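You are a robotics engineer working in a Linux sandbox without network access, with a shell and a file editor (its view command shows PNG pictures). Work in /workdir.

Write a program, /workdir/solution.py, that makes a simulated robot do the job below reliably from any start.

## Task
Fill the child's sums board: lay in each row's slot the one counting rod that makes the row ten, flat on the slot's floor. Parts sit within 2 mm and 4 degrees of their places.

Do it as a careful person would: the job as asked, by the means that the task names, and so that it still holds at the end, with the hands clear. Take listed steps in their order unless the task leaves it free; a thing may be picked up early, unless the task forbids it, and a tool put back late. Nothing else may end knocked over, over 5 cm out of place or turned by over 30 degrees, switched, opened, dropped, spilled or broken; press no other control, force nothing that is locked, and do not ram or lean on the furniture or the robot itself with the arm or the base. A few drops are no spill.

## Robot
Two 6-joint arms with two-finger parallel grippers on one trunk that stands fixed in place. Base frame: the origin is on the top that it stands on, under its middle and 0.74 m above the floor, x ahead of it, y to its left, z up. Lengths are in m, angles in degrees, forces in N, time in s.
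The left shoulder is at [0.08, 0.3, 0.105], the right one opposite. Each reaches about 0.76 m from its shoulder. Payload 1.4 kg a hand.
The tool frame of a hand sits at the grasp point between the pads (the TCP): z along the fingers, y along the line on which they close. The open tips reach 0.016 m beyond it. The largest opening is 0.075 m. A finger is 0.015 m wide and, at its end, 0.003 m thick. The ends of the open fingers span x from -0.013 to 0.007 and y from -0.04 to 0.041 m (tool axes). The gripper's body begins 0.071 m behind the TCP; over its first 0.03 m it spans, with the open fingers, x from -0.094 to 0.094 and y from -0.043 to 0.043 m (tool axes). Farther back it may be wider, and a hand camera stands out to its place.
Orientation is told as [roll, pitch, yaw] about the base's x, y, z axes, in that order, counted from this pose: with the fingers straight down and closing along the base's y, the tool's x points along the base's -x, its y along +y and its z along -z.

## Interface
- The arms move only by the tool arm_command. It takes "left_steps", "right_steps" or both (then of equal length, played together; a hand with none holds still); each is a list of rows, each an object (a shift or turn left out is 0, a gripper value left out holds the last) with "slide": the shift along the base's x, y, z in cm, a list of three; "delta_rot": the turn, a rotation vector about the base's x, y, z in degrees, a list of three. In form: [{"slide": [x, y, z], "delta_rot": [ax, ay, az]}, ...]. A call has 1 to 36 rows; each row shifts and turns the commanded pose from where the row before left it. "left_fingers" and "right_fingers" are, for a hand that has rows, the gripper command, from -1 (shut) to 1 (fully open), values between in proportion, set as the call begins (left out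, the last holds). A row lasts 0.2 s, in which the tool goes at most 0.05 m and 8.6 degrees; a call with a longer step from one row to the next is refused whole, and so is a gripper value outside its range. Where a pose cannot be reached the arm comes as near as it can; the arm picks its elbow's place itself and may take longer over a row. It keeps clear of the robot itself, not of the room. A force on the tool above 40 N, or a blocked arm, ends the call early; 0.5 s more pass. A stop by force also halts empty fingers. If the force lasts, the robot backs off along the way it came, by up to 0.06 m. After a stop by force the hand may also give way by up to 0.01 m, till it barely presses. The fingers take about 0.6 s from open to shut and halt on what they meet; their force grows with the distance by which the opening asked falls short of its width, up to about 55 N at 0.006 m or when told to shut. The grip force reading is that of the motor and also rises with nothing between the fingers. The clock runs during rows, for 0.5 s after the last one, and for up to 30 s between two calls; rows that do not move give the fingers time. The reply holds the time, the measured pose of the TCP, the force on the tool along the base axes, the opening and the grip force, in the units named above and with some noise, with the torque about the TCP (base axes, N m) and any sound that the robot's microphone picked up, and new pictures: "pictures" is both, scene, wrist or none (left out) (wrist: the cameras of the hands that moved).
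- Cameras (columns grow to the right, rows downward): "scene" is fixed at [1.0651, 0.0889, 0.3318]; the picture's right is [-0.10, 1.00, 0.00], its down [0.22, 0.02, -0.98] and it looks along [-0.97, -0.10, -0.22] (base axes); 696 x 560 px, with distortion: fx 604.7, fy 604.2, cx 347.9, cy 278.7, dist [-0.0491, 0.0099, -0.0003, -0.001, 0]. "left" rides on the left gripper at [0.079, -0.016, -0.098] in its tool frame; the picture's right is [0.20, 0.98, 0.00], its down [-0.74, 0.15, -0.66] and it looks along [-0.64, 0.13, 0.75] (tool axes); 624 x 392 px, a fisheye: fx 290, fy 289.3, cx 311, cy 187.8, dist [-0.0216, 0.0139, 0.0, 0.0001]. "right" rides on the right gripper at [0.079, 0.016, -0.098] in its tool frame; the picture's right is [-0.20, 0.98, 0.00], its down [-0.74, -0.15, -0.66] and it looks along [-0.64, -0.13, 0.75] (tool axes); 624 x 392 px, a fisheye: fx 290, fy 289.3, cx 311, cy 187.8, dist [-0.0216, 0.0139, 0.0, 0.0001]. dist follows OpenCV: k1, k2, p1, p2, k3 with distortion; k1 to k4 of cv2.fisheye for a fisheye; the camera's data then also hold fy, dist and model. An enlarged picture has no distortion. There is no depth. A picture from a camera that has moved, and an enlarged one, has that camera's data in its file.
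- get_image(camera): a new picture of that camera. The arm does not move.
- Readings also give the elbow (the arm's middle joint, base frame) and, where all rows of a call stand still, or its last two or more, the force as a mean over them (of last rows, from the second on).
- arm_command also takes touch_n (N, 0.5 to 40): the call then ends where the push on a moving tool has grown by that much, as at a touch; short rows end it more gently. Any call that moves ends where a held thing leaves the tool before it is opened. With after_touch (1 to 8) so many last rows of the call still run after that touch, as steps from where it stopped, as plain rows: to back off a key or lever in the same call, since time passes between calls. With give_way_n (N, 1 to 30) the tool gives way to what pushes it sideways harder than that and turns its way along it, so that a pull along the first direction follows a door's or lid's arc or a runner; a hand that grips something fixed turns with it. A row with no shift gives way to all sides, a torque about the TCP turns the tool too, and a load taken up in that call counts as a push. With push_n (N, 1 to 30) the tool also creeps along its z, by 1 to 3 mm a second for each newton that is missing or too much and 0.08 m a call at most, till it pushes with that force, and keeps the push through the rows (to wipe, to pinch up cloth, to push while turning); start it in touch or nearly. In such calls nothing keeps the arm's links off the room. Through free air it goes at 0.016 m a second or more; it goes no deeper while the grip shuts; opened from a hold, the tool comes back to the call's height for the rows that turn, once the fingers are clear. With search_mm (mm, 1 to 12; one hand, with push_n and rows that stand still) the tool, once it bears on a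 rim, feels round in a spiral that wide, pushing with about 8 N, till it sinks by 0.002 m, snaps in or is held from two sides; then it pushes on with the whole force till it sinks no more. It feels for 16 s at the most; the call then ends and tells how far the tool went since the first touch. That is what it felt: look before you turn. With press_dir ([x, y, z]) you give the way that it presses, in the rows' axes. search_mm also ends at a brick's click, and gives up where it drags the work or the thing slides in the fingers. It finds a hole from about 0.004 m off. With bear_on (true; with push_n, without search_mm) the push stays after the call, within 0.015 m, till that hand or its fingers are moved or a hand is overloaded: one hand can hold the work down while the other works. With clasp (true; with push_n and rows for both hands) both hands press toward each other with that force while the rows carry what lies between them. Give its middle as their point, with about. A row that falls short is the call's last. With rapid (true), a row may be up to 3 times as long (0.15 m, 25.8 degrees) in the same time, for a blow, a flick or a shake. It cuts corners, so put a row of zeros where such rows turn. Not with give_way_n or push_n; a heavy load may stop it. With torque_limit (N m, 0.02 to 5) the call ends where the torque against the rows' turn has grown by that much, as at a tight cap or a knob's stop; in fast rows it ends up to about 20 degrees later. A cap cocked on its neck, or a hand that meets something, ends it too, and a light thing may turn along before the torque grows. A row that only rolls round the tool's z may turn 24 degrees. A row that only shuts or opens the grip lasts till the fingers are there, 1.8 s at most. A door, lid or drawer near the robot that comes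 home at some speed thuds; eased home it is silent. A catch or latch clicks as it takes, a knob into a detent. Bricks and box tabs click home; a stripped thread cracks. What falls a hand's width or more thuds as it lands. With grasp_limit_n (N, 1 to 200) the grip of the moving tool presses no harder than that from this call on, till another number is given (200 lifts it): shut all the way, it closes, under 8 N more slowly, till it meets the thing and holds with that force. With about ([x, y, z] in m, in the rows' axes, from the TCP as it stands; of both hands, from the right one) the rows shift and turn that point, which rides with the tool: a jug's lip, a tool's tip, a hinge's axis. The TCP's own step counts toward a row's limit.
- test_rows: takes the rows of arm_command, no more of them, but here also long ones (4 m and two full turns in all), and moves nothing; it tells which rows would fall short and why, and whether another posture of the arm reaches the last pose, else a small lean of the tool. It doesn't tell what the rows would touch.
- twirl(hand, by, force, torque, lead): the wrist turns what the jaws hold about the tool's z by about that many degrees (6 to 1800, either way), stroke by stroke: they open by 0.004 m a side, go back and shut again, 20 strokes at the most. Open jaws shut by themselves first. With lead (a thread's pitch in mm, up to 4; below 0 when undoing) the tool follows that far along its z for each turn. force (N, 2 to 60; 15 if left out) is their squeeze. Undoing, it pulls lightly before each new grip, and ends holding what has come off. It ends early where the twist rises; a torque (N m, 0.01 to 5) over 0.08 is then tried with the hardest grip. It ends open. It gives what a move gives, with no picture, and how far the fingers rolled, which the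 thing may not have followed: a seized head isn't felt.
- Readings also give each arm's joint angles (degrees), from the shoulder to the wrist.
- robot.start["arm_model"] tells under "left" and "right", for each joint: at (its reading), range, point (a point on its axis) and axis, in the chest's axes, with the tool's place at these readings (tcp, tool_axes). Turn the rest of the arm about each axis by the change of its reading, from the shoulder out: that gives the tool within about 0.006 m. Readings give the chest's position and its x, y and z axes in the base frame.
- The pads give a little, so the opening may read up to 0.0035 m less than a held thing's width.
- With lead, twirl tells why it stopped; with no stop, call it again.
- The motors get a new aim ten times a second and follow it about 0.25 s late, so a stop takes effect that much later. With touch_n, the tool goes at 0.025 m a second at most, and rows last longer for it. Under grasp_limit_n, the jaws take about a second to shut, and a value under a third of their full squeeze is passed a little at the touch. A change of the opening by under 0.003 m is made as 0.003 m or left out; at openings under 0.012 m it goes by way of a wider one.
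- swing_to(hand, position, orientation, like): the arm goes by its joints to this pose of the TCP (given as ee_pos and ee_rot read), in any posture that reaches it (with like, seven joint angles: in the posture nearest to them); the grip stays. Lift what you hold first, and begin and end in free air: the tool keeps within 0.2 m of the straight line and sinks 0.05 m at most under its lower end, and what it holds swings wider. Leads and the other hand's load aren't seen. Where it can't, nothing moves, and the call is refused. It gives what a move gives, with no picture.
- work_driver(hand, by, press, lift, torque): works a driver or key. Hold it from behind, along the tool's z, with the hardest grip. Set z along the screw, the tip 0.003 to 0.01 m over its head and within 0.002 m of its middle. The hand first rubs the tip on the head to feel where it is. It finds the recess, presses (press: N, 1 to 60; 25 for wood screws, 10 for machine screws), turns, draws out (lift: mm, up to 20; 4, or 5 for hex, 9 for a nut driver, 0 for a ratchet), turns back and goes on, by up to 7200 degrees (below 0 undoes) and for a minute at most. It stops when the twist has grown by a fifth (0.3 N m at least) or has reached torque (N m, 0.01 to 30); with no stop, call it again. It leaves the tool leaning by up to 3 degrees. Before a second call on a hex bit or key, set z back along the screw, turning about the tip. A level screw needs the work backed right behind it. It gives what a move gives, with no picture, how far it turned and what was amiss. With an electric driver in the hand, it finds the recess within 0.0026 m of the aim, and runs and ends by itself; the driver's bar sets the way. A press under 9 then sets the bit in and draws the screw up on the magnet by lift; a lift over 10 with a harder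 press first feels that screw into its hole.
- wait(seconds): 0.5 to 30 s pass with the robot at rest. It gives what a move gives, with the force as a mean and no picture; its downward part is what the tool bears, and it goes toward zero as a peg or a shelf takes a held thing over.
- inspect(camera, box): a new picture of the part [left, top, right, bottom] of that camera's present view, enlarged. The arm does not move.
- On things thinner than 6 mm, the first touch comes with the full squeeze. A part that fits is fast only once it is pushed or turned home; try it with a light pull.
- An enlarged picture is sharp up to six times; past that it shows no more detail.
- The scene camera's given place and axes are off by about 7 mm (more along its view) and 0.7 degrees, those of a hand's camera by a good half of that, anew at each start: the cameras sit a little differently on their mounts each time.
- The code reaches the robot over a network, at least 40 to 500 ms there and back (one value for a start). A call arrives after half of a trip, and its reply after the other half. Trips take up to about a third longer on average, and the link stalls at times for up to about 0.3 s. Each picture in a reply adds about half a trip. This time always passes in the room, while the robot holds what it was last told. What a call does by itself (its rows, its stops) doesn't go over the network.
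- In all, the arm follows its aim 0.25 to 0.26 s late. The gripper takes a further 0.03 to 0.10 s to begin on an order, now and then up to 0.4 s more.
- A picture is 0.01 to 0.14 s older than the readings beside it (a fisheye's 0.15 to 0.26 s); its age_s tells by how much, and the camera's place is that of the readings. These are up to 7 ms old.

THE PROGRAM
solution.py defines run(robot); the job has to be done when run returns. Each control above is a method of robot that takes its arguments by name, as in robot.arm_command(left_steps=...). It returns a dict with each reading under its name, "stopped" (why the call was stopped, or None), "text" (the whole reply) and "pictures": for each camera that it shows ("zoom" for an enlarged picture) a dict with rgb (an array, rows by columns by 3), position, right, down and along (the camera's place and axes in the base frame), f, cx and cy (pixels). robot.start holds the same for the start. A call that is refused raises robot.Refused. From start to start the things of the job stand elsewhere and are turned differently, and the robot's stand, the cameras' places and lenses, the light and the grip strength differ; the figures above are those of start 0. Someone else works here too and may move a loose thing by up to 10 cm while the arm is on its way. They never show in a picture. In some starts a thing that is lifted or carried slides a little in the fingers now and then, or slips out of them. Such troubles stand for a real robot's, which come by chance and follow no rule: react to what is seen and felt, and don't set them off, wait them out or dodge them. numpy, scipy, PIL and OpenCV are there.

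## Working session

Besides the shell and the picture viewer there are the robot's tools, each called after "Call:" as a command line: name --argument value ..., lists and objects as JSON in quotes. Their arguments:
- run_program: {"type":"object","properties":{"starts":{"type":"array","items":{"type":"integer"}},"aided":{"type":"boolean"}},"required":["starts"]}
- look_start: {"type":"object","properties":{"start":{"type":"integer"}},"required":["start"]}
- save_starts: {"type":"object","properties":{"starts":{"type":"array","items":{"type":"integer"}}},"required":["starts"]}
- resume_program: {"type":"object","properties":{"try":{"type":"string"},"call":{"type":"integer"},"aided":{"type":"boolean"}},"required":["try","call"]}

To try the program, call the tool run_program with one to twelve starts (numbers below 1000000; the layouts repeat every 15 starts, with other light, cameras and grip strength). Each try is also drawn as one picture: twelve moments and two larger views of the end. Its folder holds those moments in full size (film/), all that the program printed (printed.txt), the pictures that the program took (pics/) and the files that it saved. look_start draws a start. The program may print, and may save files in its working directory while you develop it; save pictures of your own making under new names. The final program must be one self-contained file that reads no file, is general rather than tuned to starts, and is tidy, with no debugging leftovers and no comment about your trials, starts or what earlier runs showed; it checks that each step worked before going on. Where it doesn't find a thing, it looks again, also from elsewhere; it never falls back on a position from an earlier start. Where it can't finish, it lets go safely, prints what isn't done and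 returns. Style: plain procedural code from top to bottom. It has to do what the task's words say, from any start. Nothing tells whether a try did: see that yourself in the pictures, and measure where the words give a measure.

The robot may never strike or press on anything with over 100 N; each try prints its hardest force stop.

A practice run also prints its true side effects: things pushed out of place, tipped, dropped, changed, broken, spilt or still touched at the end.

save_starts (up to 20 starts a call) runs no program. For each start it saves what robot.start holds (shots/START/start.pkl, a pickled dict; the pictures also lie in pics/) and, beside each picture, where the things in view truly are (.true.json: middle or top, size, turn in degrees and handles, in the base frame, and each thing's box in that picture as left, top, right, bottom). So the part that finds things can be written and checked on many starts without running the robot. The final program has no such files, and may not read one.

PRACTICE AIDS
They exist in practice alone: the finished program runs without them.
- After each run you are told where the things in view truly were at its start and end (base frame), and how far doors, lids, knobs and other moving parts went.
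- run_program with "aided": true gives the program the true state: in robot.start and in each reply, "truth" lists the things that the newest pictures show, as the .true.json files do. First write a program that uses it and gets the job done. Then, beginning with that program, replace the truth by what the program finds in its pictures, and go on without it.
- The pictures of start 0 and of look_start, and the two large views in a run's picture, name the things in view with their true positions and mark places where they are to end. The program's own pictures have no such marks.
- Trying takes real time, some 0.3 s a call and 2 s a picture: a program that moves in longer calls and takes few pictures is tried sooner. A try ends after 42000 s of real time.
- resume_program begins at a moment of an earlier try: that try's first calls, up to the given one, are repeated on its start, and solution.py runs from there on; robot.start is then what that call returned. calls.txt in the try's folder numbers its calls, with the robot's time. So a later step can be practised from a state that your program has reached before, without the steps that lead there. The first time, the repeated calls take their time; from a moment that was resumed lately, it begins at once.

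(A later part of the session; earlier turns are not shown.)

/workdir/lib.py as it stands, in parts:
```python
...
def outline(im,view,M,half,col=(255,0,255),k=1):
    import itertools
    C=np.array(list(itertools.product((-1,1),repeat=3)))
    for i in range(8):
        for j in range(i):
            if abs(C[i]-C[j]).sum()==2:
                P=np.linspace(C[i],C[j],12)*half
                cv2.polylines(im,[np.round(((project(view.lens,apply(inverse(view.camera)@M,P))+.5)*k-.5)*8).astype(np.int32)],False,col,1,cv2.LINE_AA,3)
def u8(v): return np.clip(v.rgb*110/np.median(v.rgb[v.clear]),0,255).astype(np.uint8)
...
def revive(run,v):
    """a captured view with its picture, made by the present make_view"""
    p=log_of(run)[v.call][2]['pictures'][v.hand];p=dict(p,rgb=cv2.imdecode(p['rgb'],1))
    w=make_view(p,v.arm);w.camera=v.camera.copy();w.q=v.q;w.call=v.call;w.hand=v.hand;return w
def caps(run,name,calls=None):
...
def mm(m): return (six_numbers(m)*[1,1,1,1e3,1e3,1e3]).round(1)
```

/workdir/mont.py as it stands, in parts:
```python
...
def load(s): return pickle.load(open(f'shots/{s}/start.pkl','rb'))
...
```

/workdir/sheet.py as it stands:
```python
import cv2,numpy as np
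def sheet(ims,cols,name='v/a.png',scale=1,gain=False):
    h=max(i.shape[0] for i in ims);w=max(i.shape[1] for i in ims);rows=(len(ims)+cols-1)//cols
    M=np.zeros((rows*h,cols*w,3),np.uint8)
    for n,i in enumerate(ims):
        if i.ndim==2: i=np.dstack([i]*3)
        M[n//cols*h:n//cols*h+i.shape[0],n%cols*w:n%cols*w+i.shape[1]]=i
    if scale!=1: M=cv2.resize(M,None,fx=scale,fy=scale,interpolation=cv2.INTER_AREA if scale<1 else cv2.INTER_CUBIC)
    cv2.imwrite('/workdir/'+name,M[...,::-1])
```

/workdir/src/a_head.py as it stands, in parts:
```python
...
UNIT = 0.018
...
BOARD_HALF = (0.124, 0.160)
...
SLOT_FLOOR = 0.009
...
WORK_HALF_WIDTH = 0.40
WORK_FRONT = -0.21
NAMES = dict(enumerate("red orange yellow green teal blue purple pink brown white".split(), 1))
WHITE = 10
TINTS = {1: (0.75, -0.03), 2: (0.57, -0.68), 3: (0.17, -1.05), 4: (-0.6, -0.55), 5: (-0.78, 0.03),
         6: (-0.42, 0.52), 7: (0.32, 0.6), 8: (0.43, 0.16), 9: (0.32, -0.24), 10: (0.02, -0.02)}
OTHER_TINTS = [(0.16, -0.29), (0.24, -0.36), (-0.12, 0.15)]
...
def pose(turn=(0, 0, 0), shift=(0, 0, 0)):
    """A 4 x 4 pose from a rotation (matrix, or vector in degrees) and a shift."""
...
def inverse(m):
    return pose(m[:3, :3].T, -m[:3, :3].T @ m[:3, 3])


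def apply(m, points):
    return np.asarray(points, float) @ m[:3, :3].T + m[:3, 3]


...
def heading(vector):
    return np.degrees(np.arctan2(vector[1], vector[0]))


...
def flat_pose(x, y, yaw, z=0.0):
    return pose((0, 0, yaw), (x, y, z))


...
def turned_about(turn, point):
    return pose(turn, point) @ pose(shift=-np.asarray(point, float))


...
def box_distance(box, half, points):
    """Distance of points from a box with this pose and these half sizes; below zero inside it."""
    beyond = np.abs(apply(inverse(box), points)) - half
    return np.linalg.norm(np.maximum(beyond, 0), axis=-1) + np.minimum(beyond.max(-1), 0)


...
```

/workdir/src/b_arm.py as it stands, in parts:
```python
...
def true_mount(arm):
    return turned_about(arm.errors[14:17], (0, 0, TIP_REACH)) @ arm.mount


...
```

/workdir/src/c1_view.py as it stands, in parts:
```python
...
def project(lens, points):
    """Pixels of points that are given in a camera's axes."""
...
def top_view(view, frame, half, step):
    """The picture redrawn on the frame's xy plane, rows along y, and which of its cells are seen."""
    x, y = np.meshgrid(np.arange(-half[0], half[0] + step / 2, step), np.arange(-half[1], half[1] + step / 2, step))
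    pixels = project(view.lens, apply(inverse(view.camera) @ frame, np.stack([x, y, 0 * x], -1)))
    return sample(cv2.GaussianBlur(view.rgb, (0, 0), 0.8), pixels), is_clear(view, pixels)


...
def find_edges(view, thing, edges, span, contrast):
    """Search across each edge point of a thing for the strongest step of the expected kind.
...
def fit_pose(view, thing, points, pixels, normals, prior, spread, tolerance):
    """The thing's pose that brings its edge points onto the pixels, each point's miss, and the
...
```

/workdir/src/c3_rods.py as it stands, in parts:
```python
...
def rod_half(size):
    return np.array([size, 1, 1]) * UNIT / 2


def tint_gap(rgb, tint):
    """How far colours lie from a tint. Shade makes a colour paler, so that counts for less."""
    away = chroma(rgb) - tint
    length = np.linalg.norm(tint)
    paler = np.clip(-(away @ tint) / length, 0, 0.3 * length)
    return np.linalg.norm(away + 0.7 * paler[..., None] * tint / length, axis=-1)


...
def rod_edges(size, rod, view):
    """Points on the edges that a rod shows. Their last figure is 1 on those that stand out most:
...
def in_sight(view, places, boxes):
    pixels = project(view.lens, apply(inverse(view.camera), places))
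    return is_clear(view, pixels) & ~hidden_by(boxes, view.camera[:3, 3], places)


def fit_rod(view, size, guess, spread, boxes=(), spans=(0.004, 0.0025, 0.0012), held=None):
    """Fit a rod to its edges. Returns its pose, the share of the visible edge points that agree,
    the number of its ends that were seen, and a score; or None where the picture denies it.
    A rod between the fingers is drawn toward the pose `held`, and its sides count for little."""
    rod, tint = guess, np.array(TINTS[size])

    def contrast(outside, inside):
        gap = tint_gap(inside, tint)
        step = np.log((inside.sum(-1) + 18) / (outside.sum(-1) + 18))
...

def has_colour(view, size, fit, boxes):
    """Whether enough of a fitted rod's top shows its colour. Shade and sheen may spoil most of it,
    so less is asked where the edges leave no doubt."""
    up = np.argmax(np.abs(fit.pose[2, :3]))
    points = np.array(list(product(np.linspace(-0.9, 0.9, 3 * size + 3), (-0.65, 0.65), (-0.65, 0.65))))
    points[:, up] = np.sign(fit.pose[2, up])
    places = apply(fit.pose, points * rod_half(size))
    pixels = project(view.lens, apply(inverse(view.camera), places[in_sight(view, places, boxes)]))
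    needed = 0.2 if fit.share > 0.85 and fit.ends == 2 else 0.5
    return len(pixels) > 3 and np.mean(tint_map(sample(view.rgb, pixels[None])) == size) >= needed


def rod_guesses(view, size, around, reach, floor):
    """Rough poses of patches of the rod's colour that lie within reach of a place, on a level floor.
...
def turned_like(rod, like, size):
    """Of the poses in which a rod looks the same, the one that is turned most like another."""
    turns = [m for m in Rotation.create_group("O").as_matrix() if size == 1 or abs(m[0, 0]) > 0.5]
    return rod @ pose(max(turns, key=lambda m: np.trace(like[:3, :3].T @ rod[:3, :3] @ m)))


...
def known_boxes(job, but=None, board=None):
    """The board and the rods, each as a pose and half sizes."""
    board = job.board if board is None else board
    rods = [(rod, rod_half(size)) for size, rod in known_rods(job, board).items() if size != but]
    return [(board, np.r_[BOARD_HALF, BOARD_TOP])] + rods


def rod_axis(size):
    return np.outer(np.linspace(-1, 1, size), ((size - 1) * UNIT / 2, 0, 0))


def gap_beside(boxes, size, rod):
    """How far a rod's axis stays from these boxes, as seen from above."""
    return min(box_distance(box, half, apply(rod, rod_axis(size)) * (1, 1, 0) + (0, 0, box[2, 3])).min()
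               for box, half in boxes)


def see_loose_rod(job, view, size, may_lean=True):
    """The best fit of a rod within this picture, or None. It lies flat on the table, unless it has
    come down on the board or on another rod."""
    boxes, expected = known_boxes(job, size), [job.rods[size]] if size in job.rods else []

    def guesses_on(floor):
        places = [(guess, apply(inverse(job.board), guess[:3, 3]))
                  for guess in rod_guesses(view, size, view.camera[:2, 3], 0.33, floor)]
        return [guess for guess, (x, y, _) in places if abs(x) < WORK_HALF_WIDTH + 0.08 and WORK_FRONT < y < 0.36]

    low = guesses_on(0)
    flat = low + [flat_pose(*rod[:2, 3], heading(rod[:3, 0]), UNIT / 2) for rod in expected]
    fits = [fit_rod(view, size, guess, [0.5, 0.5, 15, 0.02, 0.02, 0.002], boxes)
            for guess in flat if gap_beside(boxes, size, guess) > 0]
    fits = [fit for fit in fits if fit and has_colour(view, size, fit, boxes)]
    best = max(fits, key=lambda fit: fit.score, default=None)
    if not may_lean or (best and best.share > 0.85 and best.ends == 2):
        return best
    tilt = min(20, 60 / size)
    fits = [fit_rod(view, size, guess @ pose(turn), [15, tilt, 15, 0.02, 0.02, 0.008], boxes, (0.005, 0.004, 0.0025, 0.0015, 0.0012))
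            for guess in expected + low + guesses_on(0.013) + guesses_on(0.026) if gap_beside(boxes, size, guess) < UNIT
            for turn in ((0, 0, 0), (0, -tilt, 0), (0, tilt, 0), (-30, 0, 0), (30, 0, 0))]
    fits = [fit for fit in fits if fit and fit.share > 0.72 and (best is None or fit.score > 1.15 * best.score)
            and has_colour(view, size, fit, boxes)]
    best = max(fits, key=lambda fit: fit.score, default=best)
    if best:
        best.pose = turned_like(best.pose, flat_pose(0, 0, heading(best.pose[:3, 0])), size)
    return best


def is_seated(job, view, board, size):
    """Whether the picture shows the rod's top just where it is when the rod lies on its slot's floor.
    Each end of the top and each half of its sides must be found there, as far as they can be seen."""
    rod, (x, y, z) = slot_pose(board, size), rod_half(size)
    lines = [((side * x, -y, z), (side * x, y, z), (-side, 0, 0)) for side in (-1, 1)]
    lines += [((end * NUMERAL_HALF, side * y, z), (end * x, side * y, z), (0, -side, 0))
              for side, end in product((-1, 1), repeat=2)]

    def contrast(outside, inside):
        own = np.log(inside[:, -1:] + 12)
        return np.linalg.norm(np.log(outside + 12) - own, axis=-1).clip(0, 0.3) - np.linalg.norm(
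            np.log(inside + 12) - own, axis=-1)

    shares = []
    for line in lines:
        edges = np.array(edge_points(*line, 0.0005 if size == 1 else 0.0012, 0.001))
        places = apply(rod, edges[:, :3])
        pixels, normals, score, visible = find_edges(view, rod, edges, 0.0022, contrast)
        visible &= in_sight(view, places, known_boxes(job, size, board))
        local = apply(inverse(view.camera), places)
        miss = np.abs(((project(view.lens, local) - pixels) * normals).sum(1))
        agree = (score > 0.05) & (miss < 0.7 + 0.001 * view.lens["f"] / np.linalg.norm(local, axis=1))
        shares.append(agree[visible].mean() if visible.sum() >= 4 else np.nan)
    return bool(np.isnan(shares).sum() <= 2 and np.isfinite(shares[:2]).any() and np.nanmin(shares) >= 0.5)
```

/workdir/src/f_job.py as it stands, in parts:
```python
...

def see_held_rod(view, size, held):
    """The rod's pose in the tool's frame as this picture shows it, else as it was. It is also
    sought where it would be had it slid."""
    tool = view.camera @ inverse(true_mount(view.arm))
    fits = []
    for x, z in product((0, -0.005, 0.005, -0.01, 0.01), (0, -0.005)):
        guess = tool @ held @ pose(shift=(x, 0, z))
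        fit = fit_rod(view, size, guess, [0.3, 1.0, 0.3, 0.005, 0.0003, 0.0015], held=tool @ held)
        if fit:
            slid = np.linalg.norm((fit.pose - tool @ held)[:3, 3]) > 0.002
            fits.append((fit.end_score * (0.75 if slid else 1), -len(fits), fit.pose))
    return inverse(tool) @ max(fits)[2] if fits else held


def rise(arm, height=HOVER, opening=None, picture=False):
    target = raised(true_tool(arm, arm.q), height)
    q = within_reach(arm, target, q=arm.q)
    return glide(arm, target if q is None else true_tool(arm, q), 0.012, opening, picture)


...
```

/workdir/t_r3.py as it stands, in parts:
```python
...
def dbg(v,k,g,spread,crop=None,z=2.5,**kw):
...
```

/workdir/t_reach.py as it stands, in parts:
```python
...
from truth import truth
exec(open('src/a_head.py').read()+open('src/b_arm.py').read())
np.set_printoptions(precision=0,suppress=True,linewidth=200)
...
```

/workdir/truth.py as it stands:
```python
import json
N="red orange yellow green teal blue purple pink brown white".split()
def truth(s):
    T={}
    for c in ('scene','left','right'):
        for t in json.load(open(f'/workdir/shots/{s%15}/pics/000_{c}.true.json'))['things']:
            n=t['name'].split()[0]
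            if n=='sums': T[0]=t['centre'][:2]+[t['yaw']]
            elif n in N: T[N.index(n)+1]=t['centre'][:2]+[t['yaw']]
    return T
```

```bash
cd /workdir && cp -r src src_bak_013 && python - <<'E'
import re
p='src/a_head.py';s=open(p).read()
s=s.replace('WHITE = 10\n','WHITE = 10\nDARK_NUMERALS = (2, 3, 8, 10)\n')
open(p,'w').write(s)
p='src/c3_rods.py';s=open(p).read()
a=s.index('def fit_rod(');b=s.index('def has_colour(')
s=s[:a]+'''def find_numeral(view, size, rod):
    """How far along a rod its numeral shows from the middle, where it belongs; or None."""
    step, reach = 0.0005, size * UNIT / 2 + 0.012
    rgb, seen = top_view(view, rod @ pose(shift=(0, 0, UNIT / 2)), (reach, 0.005), step)
    ink = -np.log(rgb.max(-1) + 8) if size in DARK_NUMERALS else np.log(rgb.min(-1) + 8)
    ink = ndimage.gaussian_filter(ink, 1)
    strokes = (ink - ndimage.grey_opening(ink, size=(1, 25))).mean(0)
    on_rod = (seen & (tint_gap(rgb, np.array(TINTS[size])) < 0.35)).mean(0) > 0.2
    on_rod = ndimage.binary_erosion(ndimage.binary_closing(on_rod, np.ones(25)), np.ones(7))
    strokes = np.maximum(strokes - np.median(strokes), 0) * on_rod
    total = ndimage.gaussian_filter1d(strokes, 7)
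    places = np.arange(len(total)) * step - reach
    away = np.abs(places - places[total.argmax()])
    if total.max() < max(0.05, 2 * (total * (away > 0.014)).max()) or not on_rod[away < 0.005].all():
        return None
    return np.average(places, weights=strokes * (away < 0.008))


def fit_rod(view, size, guess, spread, boxes=(), spans=(0.004, 0.0025, 0.0012), held=None):
    """Fit a rod to its edges and its numeral. Returns its pose, the share of the visible edge points
    that agree, how many of its ends and middle were seen, and a score; or None where the picture
    denies it. A rod between the fingers is drawn toward the pose `held`, and its sides count for little."""
    tint, offset = np.array(TINTS[size]), find_numeral(view, size, guess)
    rod = guess = guess @ pose(shift=(offset or 0, 0, 0))
    numeral = np.array([(0, y, UNIT / 2, 0, 1, 0, 1, 0, 0, 1) for y in np.linspace(-0.004, 0.004, 8)])
    numeral = numeral[:0] if offset is None else numeral

    def contrast(outside, inside):
        gap = tint_gap(inside, tint)
        step = np.log((inside.sum(-1) + 18) / (outside.sum(-1) + 18))
        step = np.maximum(step, -0.5 * step).clip(0, 0.6)
        return (edges[:, 9:10] * (tint_gap(outside, tint) - gap) + step) * np.exp(-(gap / 0.35) ** 4)

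    for span in spans:
        edges = rod_edges(size, rod, view)
        edges = edges[in_sight(view, apply(rod, edges[:, :3]), boxes) & ((edges[:, 9] > 0) | (span < 0.002))]
        if len(edges) < 14:
            return None
        edges = np.r_[numeral, edges]
        pixels, normals, score, visible = find_edges(view, rod, edges, span, contrast)
        middle = np.arange(len(edges)) < len(numeral)
        pixels[middle] = project(view.lens, apply(inverse(view.camera) @ guess, numeral[:, :3]))
        score[middle], visible[middle] = 0.5, True
        good = visible & (score > 0.09)
        if (good & ~middle).sum() < 14:
            return None
        across = (np.abs(edges[:, 3]) < 0.5) & (np.abs(edges[:, 3:6] @ rod[2, :3]) < 0.7)
        normals[~across] *= 1 if held is None else 0.3
        rod, miss, _ = fit_pose(view, rod, edges[good, :3], pixels[good], normals[good],
                                guess if held is None else held, spread, max(1.0, 600 * span))
    good[good] = np.abs(miss) < np.where(np.abs(edges[good, 3]) < 0.5, 2.0, 1.3)
    weight = visible * np.where(edges[:, 9] > 0, 1.0, 0.4)
    ends = [across & visible & (side * edges[:, 0] > 0) for side in (-1, 1)]
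    found = [good[end].sum() >= 0.5 * min(end.sum(), 12) for end in ends if end.sum() >= 5]
    share, marked = weight[good].sum() / weight.sum(), good[middle].any()
    if share < 0.55 or not (marked or (any(found) and (all(found) or held is not None))):
        return None
    return Record(pose=rod, share=share, marks=sum(found) + marked,
                  score=share ** 3 * weight[good].sum() * (1 + marked), end_score=(weight * score)[good & across].sum())


'''+s[b:]
s=s.replace('fit.ends == 2','fit.marks >= 2').replace('best.ends == 2','best.marks >= 2')
s=s.replace('[0.5, 0.5, 15, 0.02, 0.02, 0.002]','[0.7, 1, 15, 0.02, 0.02, 0.004]')
open(p,'w').write(s)
p='src/f_job.py';s=open(p).read()
s=s.replace('fit.ends == 2','fit.marks >= 2')
open(p,'w').write(s)
E
cat > t_l3.py <<'E'
from lib import *
import lib
from multiprocessing import Pool
RUNS=('013_start4','013_start5','013_start6','013_start7','013_start8','012_start2','012_start14')
def one(run):
    R=[]
    for c,a,r,by in caps(run,'see_loose_rod'):
        job,v,k=a[:3]
        v=revive(run,v);t0=time.time();n=see_loose_rod(job,v,k,*a[3:])
        R.append((run,c,k,by,r,n,job.rods.get(k),v.camera,time.time()-t0))
    return R
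if __name__=='__main__':
    cv2.setNumThreads(1)
    R=sum(Pool(2).map(one,RUNS,1),[]);pickle.dump(R,open('l3.pkl','wb'))
E
cat > t_l4.py <<'E'
from lib import *
R=pickle.load(open('l3.pkl','rb'))
for by in ('find_rods','others_moved','follow_rod'):
    S=[r for r in R if r[3]==by];print(by,len(S),'old',sum(r[4] is not None for r in S),'new',sum(r[5] is not None for r in S),'cpu',round(sum(r[8] for r in S)))
for run,c,k,by,o,n,e,cam,_ in R:
    T=truth(int(run.split('start')[1]));t=flat_pose(*T[k][:3],UNIT/2)
    f=lambda x:x and (mm(inverse(t)@turned_like(x.pose,t,k)).round().astype(int).tolist(),round(float(x.share),2),int(getattr(x,'marks',getattr(x,'ends',0))),round(x.score))
    bad=n and (np.linalg.norm((n.pose-t)[:2,3])>.012) and np.linalg.norm((n.pose-cam)[:3,3])<.45
    diff=(o and n and np.linalg.norm((o.pose-n.pose)[:3,3])>.006 and by=='follow_rod')
    if (bad and (not o or np.linalg.norm((o.pose-n.pose)[:3,3])>.006)) or diff or (by=='follow_rod' and (not o or not n)): print(run,c,k,by,f(o),'->',f(n))
E
export OMP_NUM_THREADS=1 OPENBLAS_NUM_THREADS=1; time python t_l3.py && python t_l4.py
```

```text
find_rods 606 old 305 new 308 cpu 55
others_moved 427 old 140 new 145 cpu 23
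follow_rod 261 old 255 new 259 cpu 58
013_start4 52 9 follow_rod ([5, -4, 9, -235, -192, 2], 0.97, 1, 98) -> ([12, -3, 10, -212, -222, 13], 0.8, 3, 149)
013_start4 57 9 follow_rod ([4, 0, 10, -218, -222, 20], 0.84, 2, 84) -> ([3, -2, 9, -214, -220, 15], 0.88, 3, 218)
013_start4 173 9 follow_rod ([4, -7, 11, -215, -210, 4], 0.94, 1, 87) -> ([1, -4, 11, -215, -210, 12], 0.94, 2, 247)
013_start5 22 10 follow_rod None -> None
013_start5 33 10 find_rods ([0, 0, 2, 3, -1, 0], 0.91, 1, 81) -> ([19, 6, 4, 289, 86, -2], 0.86, 2, 106)
013_start5 50 10 follow_rod ([0, 0, 1, 14, 2, 0], 0.81, 2, 63) -> ([0, -1, 2, 7, 1, -2], 0.91, 3, 204)
013_start5 51 10 follow_rod ([0, 0, 1, 17, 4, 1], 0.78, 2, 53) -> ([0, -1, 2, 8, 3, -1], 0.88, 3, 183)
013_start5 52 10 follow_rod ([0, 0, 2, 19, 4, 2], 0.65, 2, 35) -> ([0, -1, 2, 9, 3, 0], 0.69, 3, 85)
013_start5 53 10 follow_rod ([0, 0, 2, 20, 4, 2], 0.6, 2, 23) -> ([0, -1, 2, 10, 3, 0], 0.68, 3, 70)
013_start8 34 9 follow_rod ([0, 0, -3, 80, -30, -1], 0.83, 1, 59) -> ([0, 0, -2, 7, -28, 3], 0.94, 3, 310)
013_start8 38 9 follow_rod None -> ([0, 0, -2, 5, -25, 2], 0.88, 2, 124)
013_start8 46 9 follow_rod None -> ([0, -1, -2, 10, -26, 0], 0.93, 2, 131)
013_start8 58 9 find_rods ([0, 0, -2, 4, -26, 0], 0.76, 2, 64) -> ([-5, 6, -4, -21, -17, 24], 0.92, 3, 284)
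013_start8 65 9 follow_rod None -> ([0, -1, -2, 9, -25, 0], 0.96, 2, 167)
013_start8 70 8 follow_rod None -> ([0, 0, -3, -21, -16, 4], 0.92, 2, 149)
013_start8 92 8 follow_rod ([0, 0, -3, -12, -17, 1], 0.65, 2, 29) -> ([0, 0, -3, -21, -17, 7], 1.0, 3, 343)
013_start8 94 8 follow_rod ([0, 0, -3, -8, -20, 0], 0.82, 2, 79) -> ([0, 0, -2, -17, -20, 4], 1.0, 3, 367)
013_start8 95 8 follow_rod ([0, 0, -2, -6, -18, 1], 0.72, 2, 48) -> ([0, 0, -2, -17, -18, 6], 1.0, 3, 365)
013_start8 96 8 follow_rod ([0, 0, -2, -6, -20, 1], 0.71, 2, 40) -> ([0, 0, -3, -18, -19, 6], 0.98, 3, 294)
013_start8 214 9 find_rods ([0, 0, -2, 6, -25, 0], 0.72, 2, 51) -> ([-4, 6, -4, -19, -16, 23], 0.91, 3, 277)
013_start8 227 9 follow_rod ([0, 0, -2, 8, -25, -1], 0.9, 1, 94) -> None
012_start14 159 5 follow_rod None -> ([0, 0, 1, -6, 5, 0], 0.89, 3, 177)
real	1m24.501s
user	2m27.968s
sys	0m4.312s
```

```bash
cd /workdir && cat > t_l5.py <<'E'
from lib import *
import lib
ims=[]
def explain(run,c,size):
  for c,a,r,by in caps(run,'see_loose_rod',[c]):
    job,v,k=a[:3]
    if k!=size: continue
    v=revive(run,v);fr=lib.fit_rod;tr=[]
    def s(view,size,guess,spread,boxes=(),*x,**kw):
        f=fr(view,size,guess,spread,boxes,*x,**kw);tr.append((guess,spread,boxes,x,f));return f
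    lib.fit_rod=s;out=see_loose_rod(job,v,k,*a[3:]);lib.fit_rod=fr
    T=truth(int(run.split('start')[1]));e=flat_pose(*T[k][:3],UNIT/2)
    print(run,c,k,by,'old',r and mm(inverse(e)@turned_like(r.pose,e,k)),'new',out and mm(inverse(e)@turned_like(out.pose,e,k)),len(tr))
    n=0
    for g,sp,b,x,f in tr:
        if not x or (f and n<3):
            n+=bool(x);o=find_numeral(v,k,g)
            print('   ','lean' if x else 'flat',mm(inverse(e)@turned_like(g,e,k)).round(),o and round(o*1e3),f and (mm(inverse(e)@turned_like(f.pose,e,k)).round(),round(float(f.share),2),int(f.marks),round(f.score),bool(has_colour(v,k,f,b))))
    im=cv2.resize(u8(v),None,fx=1.2,fy=1.2)
    if r: outline(im,v,r.pose,rod_half(k),(0,255,0),1.2)
    if out: outline(im,v,out.pose,rod_half(k),(255,0,255),1.2)
    cv2.putText(im,f'{run} #{c}',(5,20),0,.6,(255,255,0),2);ims.append(im)
for x in sys.argv[1:]:
    run,cs,k=x.split(':')
    for c in cs.split(','): explain(run,int(c),int(k))
sheet(ims,2)
E
python t_l5.py 013_start8:58,214,227:9 013_start5:22,33:10
```

```text
013_start8 58 9 find_rods old [  0.    0.1  -2.5   3.9 -26.4  -0.3] new [ -4.6   5.8  -4.1 -21.  -17.3  23.8] 28
    flat [  0.   0.  -3. -37. -26.   0.] 41 (array([  0.,   0.,  -2.,   5., -27.,  -1.]), 0.76, 3, 133, True)
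    flat [  0.   0.  -3.   5. -28.   0.] -1 (array([  0.,   0.,  -2.,   5., -27.,  -1.]), 0.76, 3, 133, True)
    flat [  0.   0.  -2.   7. -29.   0.] -3 (array([  0.,   0.,  -2.,   5., -27.,  -1.]), 0.75, 3, 126, True)
    lean [-30.   1.  -3. -79. -24.   0.] None (array([-26.,  -0.,  -6., -82., -23.,  -1.]), 0.59, 2, 14, False)
    lean [  0.   0.  -3. -50. -21.  13.] 39 (array([ -1.,   3.,  -3.,  -9., -21.,  12.]), 0.91, 3, 267, True)
    lean [ -0.  -7.  -3. -50. -21.  13.] 36 (array([ -0.,  -7.,  -1., -16., -19.,  18.]), 0.64, 2, 68, True)
013_start8 214 9 find_rods old [  0.    0.1  -2.    6.2 -25.1  -0.4] new [ -3.5   5.7  -3.6 -18.7 -15.7  23.3] 28
    flat [  0.   0.  -3. -36. -24.   0.] 42 (array([  0.,   0.,  -2.,   7., -25.,  -1.]), 0.72, 3, 104, True)
    flat [  0.   0.  -3.   6. -27.   0.] 0 (array([  0.,   0.,  -2.,   7., -25.,  -1.]), 0.72, 3, 104, True)
    flat [  0.   0.  -2.   8. -27.   0.] -1 (array([  0.,   0.,  -2.,   7., -25.,  -1.]), 0.71, 3, 101, True)
    lean [  0.   0.  -3. -49. -20.  13.] 40 (array([  3.,   3.,  -3.,  -9., -19.,  13.]), 0.91, 3, 276, True)
    lean [  0.   7.  -3. -49. -20.  13.] 45 (array([  2.,   2.,  -3.,  -5., -21.,   9.]), 0.88, 3, 235, True)
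    lean [-30.   1.  -3. -49. -20.  13.] 40 (array([-22.,   3.,  -2.,  -4., -24.,   9.]), 0.73, 3, 112, True)
013_start8 227 9 follow_rod old [  0.   -0.   -2.1   7.8 -24.8  -1.1] new None 4
    flat [  0.   0.  -3.  23. -26.   0.] -14 (array([  0.,   0.,  -2.,   8., -25.,  -2.]), 0.85, 1, 79, False)
    flat [  0.   0.  -3. -31. -23.   0.] 41 (array([  0.,   0.,  -2.,   8., -25.,  -2.]), 0.85, 1, 79, False)
    flat [  0.   0.  -3.  78. -28.   0.] -69 (array([  0.,   0.,  -2.,   8., -25.,  -2.]), 0.85, 1, 79, False)
    flat [  0.   0.  -2.   7. -24.   0.] 2 (array([  0.,   0.,  -2.,   8., -25.,  -2.]), 0.85, 1, 81, False)
013_start5 22 10 follow_rod old None new None 24
    flat [  0.   0. -41. -92. 264.   0.] None None
    flat [  0.   0. -41. -96. 268.   0.] None None
    flat [  0.   0. -41. -88. 261.   0.] None None
    flat [  0.   0.   3. -24.   0.   0.] 29 None
    flat [  0.   0.   3. -53.  -1.   0.] 58 None
    flat [0. 0. 3. 4. 1. 0.] 0 None
    flat [   0.    0.  -36. -167.  211.    0.] None None
    flat [   0.    0.  -36. -122.  178.    0.] None None
    flat [0. 0. 1. 6. 2. 0.] -1 None
    lean [ -2.  -6. -38. -65. 154.  26.] None (array([  6.,  -7., -35., -63., 154.,  25.]), 0.57, 1, 3, True)
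013_start5 33 10 find_rods old [-0.   0.   1.5  3.3 -1.3 -0.1] new [ 18.8   6.2   4.2 289.4  85.5  -2.1] 129
    flat [   0.    0.    4.  289. -143.    0.] 52 None
    flat [   0.    0.    4.  263. -145.    0.] 79 None
    flat [   0.    0.    4.   84. -153.    0.] None None
    flat [   0.    0.    4.   71. -154.    0.] None None
    flat [   0.    0.    4.   97. -152.    0.] None None
    flat [ 0.  0.  1. 47.  1.  0.] 53 None
    flat [0. 0. 1. 5. 0. 0.] None (array([-0.,  0.,  2.,  3., -1., -0.]), 0.91, 1, 81, True)
    flat [ 0.  0.  1. 89.  2.  0.] 11 None
    flat [ 0.  0.  1.  5. -1.  0.] None (array([-0.,  0.,  2.,  3., -1., -0.]), 0.91, 1, 81, True)
    lean [  0.   0.   7. 288.  83.   0.] 2 (array([ 20.,   4.,   6., 290.,  87.,   1.]), 0.86, 2, 120, False)
    lean [  0.  -6.   7. 288.  83.   0.] 3 (array([  6.,  -5.,  12., 291.,  85.,  -1.]), 0.71, 1, 28, False)
    lean [ -0.   6.   7. 288.  83.   0.] 1 (array([ 19.,   6.,   4., 289.,  86.,  -2.]), 0.86, 2, 106, True)
```

View /workdir/v/a.png

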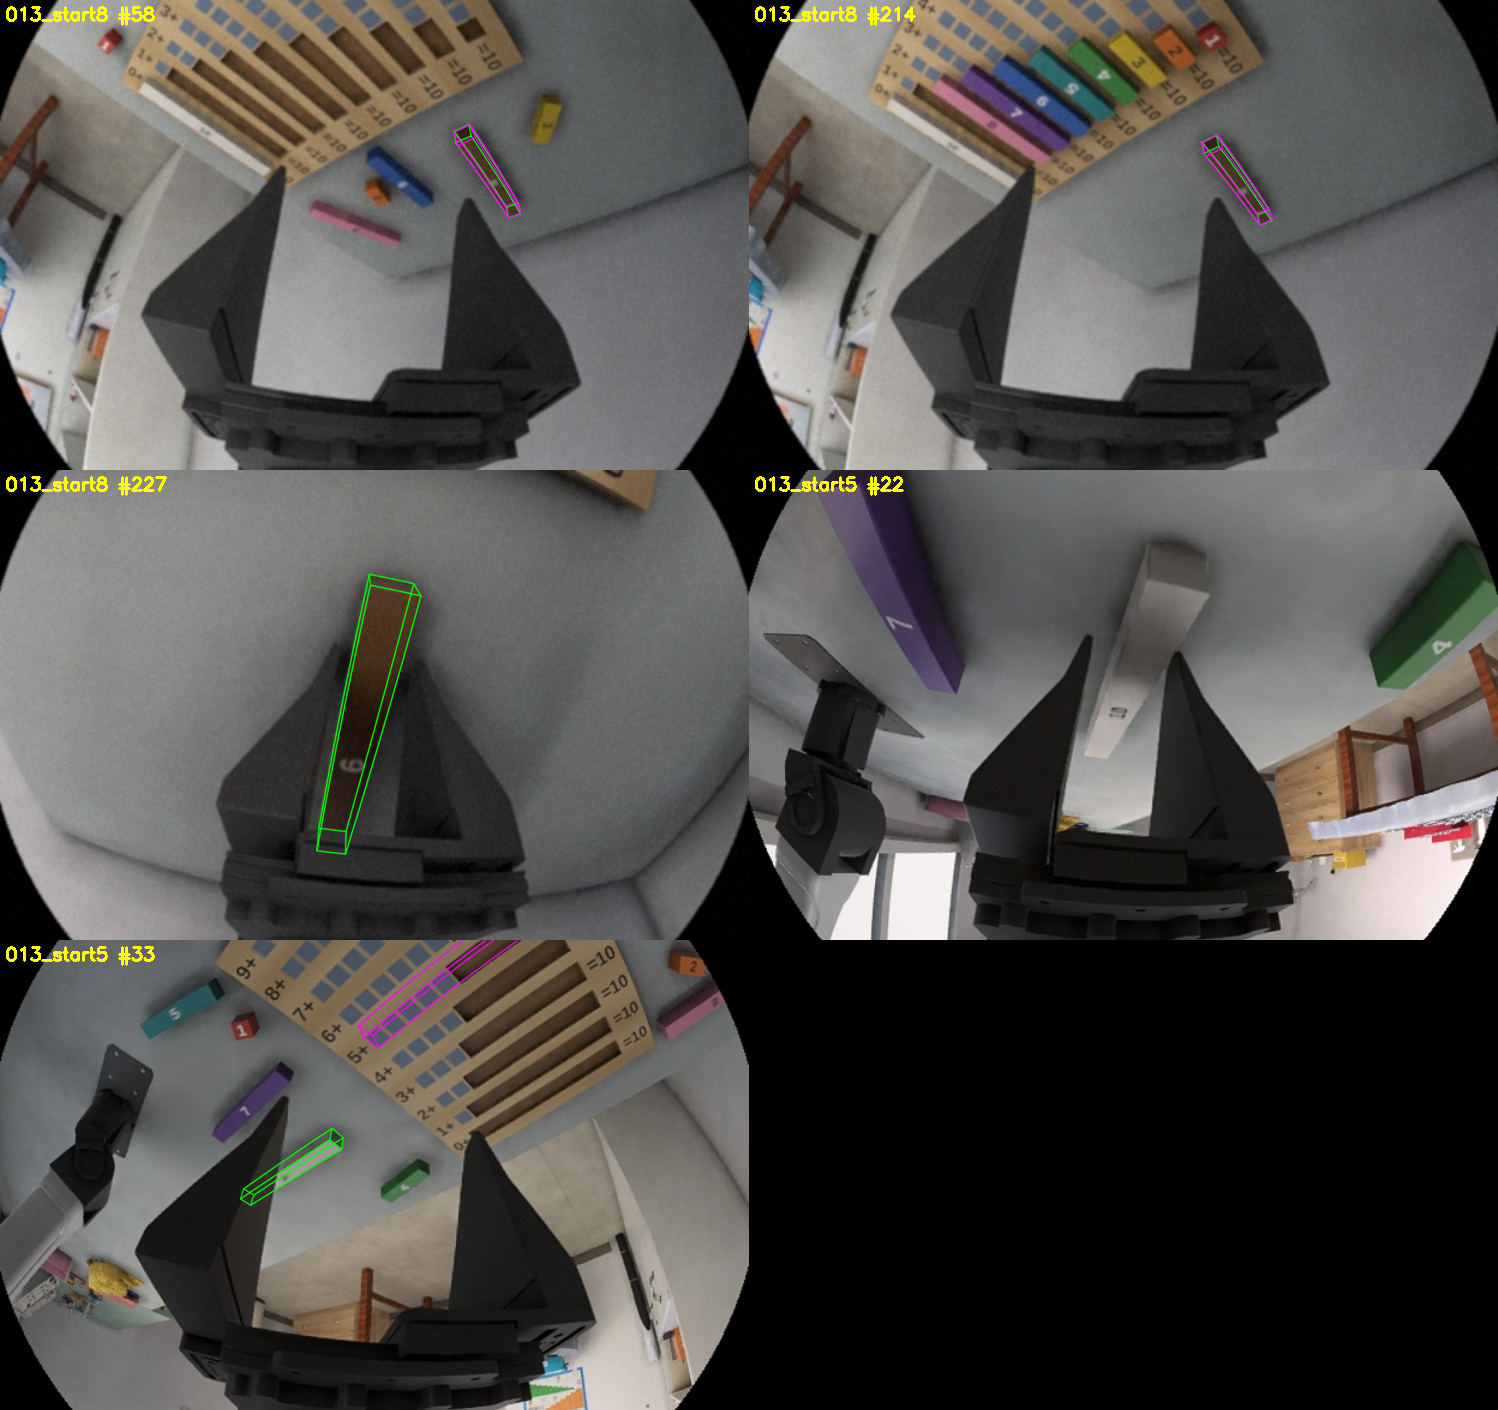

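```bash
cd /workdir && cat t_r3.py | head -40; grep -n "#2[0-9]\b" runs/013_start5/notes.txt | head
```

```text
from lib import *
import lib
ims=[]
def dbg(v,k,g,spread,crop=None,z=2.5,**kw):
    keep={};fe,fp=lib.find_edges,lib.fit_pose
    def s1(*x): keep['a']=x;keep['r']=fe(*x);return keep['r']
    def s2(*x): keep['p']=fp(*x);return keep['p']
    lib.find_edges,lib.fit_pose=s1,s2;f=fit_rod(v,k,g,spread,**kw);lib.find_edges,lib.fit_pose=fe,fp
    im=cv2.resize(u8(v),None,fx=z,fy=z,interpolation=cv2.INTER_CUBIC)
    if 'p' in keep:
        e=keep['a'][2];px,n,sc,vis=keep['r'];rod=keep['p'][0];P=project(v.lens,apply(inverse(v.camera)@rod,e[:,:3]));miss=((P-px)*n).sum(1)
        for p,m,s_,vi in zip(P,miss,sc,vis): cv2.circle(im,tuple(np.round((p+.5)*z-.5).astype(int).tolist()),1,(0,0,255) if not vi else (255,255,0) if s_<=.09 else (0,255,0) if abs(m)<1 else (255,0,0),-1)
    return f,im
if __name__=='__main__':
  VS=pickle.load(open('views.pkl','rb'))
  for s,k in((8,8),(9,10),(20,7),(27,6)):
    B,V=VS[s];T=truth(s);W=B@inverse(flat_pose(*T[0]));v=[v for tag,v,r in V if tag==('rod',k)][0];M=W@flat_pose(*T[k],UNIT/2)
    gs=rod_guesses(v,k,v.camera[:2,3],.33,0)
    f,im=dbg(v,k,gs[0] if k in(7,8) else M,[.5,.5,15,.02,.02,.0015]);ims.append(im[:750,600:1000])
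  sheet(ims,4)
4:  !! follow #22 10 UNSEEN reach_down
5:  !! reach_down failed #22
6: !! NOT TAKEN 10 #24 None
```

```bash
cd /workdir && cat > t_l6.py <<'E'
from lib import *
from t_r3 import dbg,ims
for x in sys.argv[1:]:
    run,cs,k=x.split(':');k=int(k)
    for c,a,r,by in caps(run,'see_loose_rod',[int(c) for c in cs.split(',')]):
        job,v,kk=a[:3]
        if kk!=k: continue
        v=revive(run,v);g=job.rods[k];g=flat_pose(*g[:2,3],heading(g[:3,0]),UNIT/2)
        f,im=dbg(v,k,g,[0.7,1,15,.02,.02,.004],boxes=known_boxes(job,k),z=3)
        print(c,f and (mm(inverse(g)@f.pose),f.share,f.marks));ims.append(im[100:900,750:1350])
sheet(ims,4,scale=.75)
E
python t_l6.py 013_start5:21,22,50,53:10
```

```text
21 (array([-0.1, -0.7,  0. ,  2.1,  1.5,  1.6]), np.float64(0.9485396383866481), np.int64(3))
22 None
50 (array([-0. , -0.7,  0.2,  2.3,  1.5, -2.2]), np.float64(0.9078771695594124), np.int64(3))
53 (array([-0.1, -0.4,  0.2,  3.3,  0.6,  4. ]), np.float64(0.6864988558352402), np.int64(2))
```

View /workdir/v/a.png

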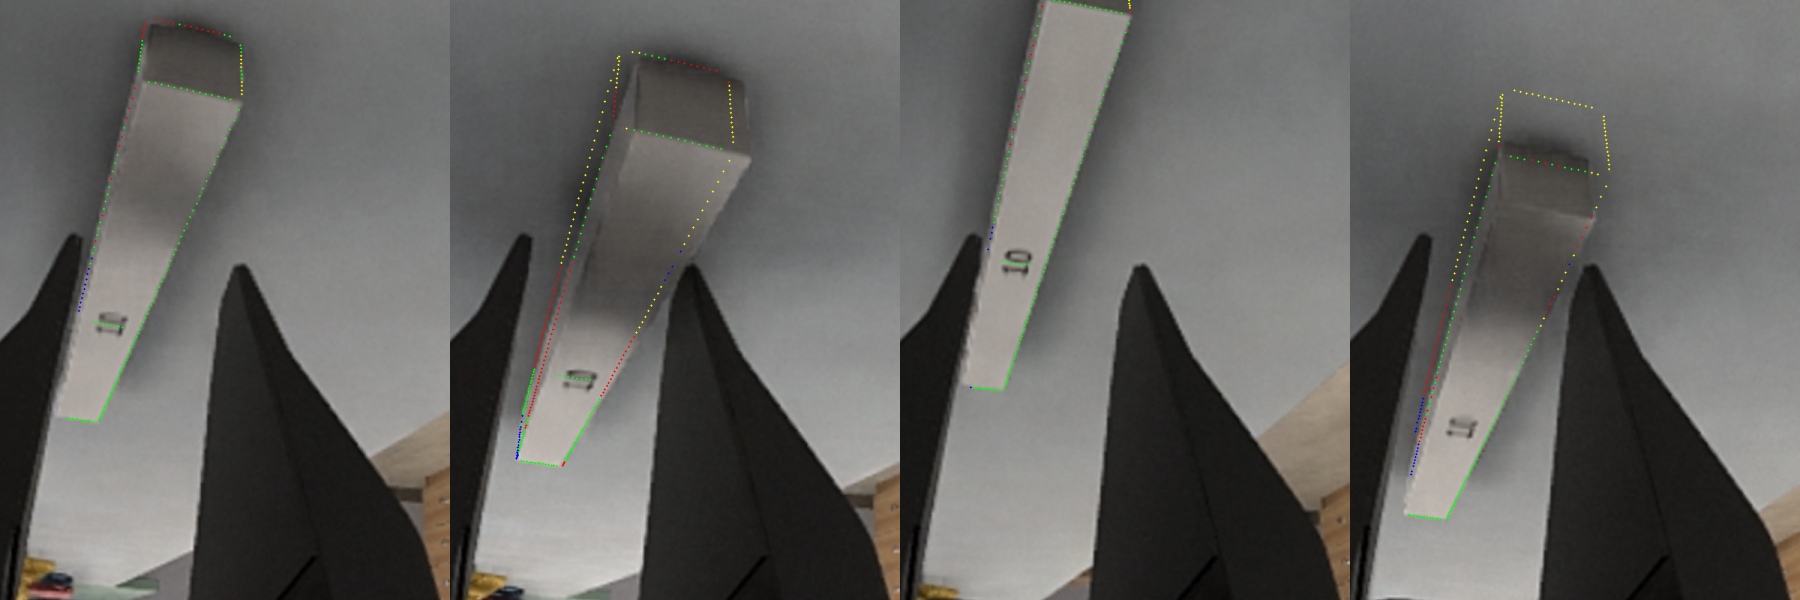

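```bash
cd /workdir && python - <<'E'
p='src/c3_rods.py';s=open(p).read()
s=s.replace("good[good] = np.abs(miss) < np.where(np.abs(edges[good, 3]) < 0.5, 2.0, 1.3)",
"good[good] = np.abs(miss) < np.select([middle, np.abs(edges[:, 3]) < 0.5], [3.5, 2.0], 1.3)[good]")
s=s.replace("needed = 0.2 if fit.share > 0.85 and fit.marks >= 2 else 0.5","needed = 0.2 if fit.share > 0.8 and fit.marks >= 2 and size != WHITE else 0.5")
a=s.index('def see_loose_rod(');b=s.index('def is_seated(')
s=s[:a]+'''def is_propped(boxes, size, rod):
    """Whether a rod at this pose would touch the board or another rod, and sink into nothing."""
    axis = apply(rod, rod_axis(size))
    solid = [(boxes[0][0], np.r_[BOARD_HALF, SLOT_FLOOR])] + boxes[1:]
    touching, sinking = (min(box_distance(box, half, axis).min() for box, half in some) for some in (boxes, solid))
    return touching < UNIT and min(sinking, axis[:, 2].min()) > 0.004


def see_loose_rod(job, view, size, may_lean=True):
    """The best fit of a rod within this picture, or None. It lies flat on the table, unless it has
    come down on the board or on another rod."""
    boxes, expected = known_boxes(job, size), [job.rods[size]] if size in job.rods else []

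    def guesses_on(floor):
        places = [(guess, apply(inverse(job.board), guess[:3, 3]))
                  for guess in rod_guesses(view, size, view.camera[:2, 3], 0.33, floor)]
        return [guess for guess, (x, y, _) in places if abs(x) < WORK_HALF_WIDTH + 0.08 and WORK_FRONT < y < 0.36]

    low = guesses_on(0)
    flat = low + [flat_pose(*rod[:2, 3], heading(rod[:3, 0]), UNIT / 2) for rod in expected]
    fits = [fit_rod(view, size, guess, [0.7, 1, 15, 0.02, 0.02, 0.004], boxes)
            for guess in flat if gap_beside(boxes, size, guess) > 0]
    fits = [fit for fit in fits if fit and has_colour(view, size, fit, boxes)]
    best = max(fits, key=lambda fit: fit.score, default=None)
    if not may_lean or (best and best.share > 0.85 and best.marks >= 2):
        return best
    tilt, spans = min(20, 60 / size), (0.005, 0.004, 0.0025, 0.0015, 0.0012)
    fits = [fit_rod(view, size, guess @ pose(turn), [15, tilt, 15, 0.02, 0.02, 0.008], boxes, spans)
            for guess in expected + low + guesses_on(0.013) + guesses_on(0.026) if gap_beside(boxes, size, guess) < UNIT
            for turn in ((0, 0, 0), (0, -tilt, 0), (0, tilt, 0), (-30, 0, 0), (30, 0, 0))]
    fits = [fit for fit in fits if fit and fit.share > 0.72 and (best is None or fit.score > 1.15 * best.score)
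            and is_propped(boxes, size, fit.pose) and has_colour(view, size, fit, boxes)]
    best = max(fits, key=lambda fit: fit.score, default=best)
    if best:
        best.pose = turned_like(best.pose, flat_pose(0, 0, heading(best.pose[:3, 0])), size)
    return best


'''+s[b:]
open(p,'w').write(s)

p='src/f_job.py';s=open(p).read()
a=s.index('def see_held_rod(');b=s.index('def rise(')
s=s[:a]+'''def see_held_rod(view, size, held):
    """The rod's pose in the tool's frame as this picture shows it, else as it was. Where its
    numeral has moved, it is sought where it would be had it slid or swung in the fingers."""
    tool = view.camera @ inverse(true_mount(view.arm))
    rod = tool @ held
    if abs(find_numeral(view, size, rod) or 0) < 0.003:
        fits = [fit_rod(view, size, rod, [0.3, 1, 0.3, 0.003, 0.0003, 0.0015], held=True)]
    else:
        fits = [fit_rod(view, size, tool @ turned_about((0, pitch, 0), (0, 0, 0.011)) @ pose(shift=(0, 0, drop)) @ held,
                        [0.5, 3, 0.5, 0.003, 0.0003, 0.002], held=True)
                for drop, pitch in product((0, 0.004, 0.008), (0, -6, 6, -12, 12))]
    best = max((fit for fit in fits if fit), key=lambda fit: fit.score, default=None)
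    return held if best is None else inverse(tool) @ best.pose


'''+s[b:]
open(p,'w').write(s)
E
grep -n "held" src/c3_rods.py; cat t_held.py | head -30
```

```text
69:def fit_rod(view, size, guess, spread, boxes=(), spans=(0.004, 0.0025, 0.0012), held=None):
72:    denies it. A rod between the fingers is drawn toward the pose `held`, and its sides count for little."""
98:        normals[~across] *= 1 if held is None else 0.3
100:                                guess if held is None else held, spread, max(1.0, 600 * span))
106:    if share < 0.55 or not (marked or (any(found) and (all(found) or held is not None))):
from lib import *
for run in sys.argv[1:]:
  C=pickle.load(open(f'cap_{run}.pkl','rb'));k0=None
  for n,i,a,r in C:
    if n=='see_held_rod':
        v,k,h=a
        if k!=k0 or i>i0+8: cur=h0=h;print('\n',k,i,end=': ')
        k0,i0=k,i
        new=see_held_rod(v,k,cur);d=(six_numbers(inverse(h0)@new)*[1,1,1,1e3,1e3,1e3])[[1,3,5]]
        e=[np.round((six_numbers(inverse(new)@see_held_rod(v,k,new@pose(shift=s)))*1e3)[[3,5]]).astype(int).tolist() for s in((.007,0,0),(0,0,.005))] if cur is h0 else ''
        print('X' if new is cur else '',d.round(1),e,end=' ');cur=new
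```

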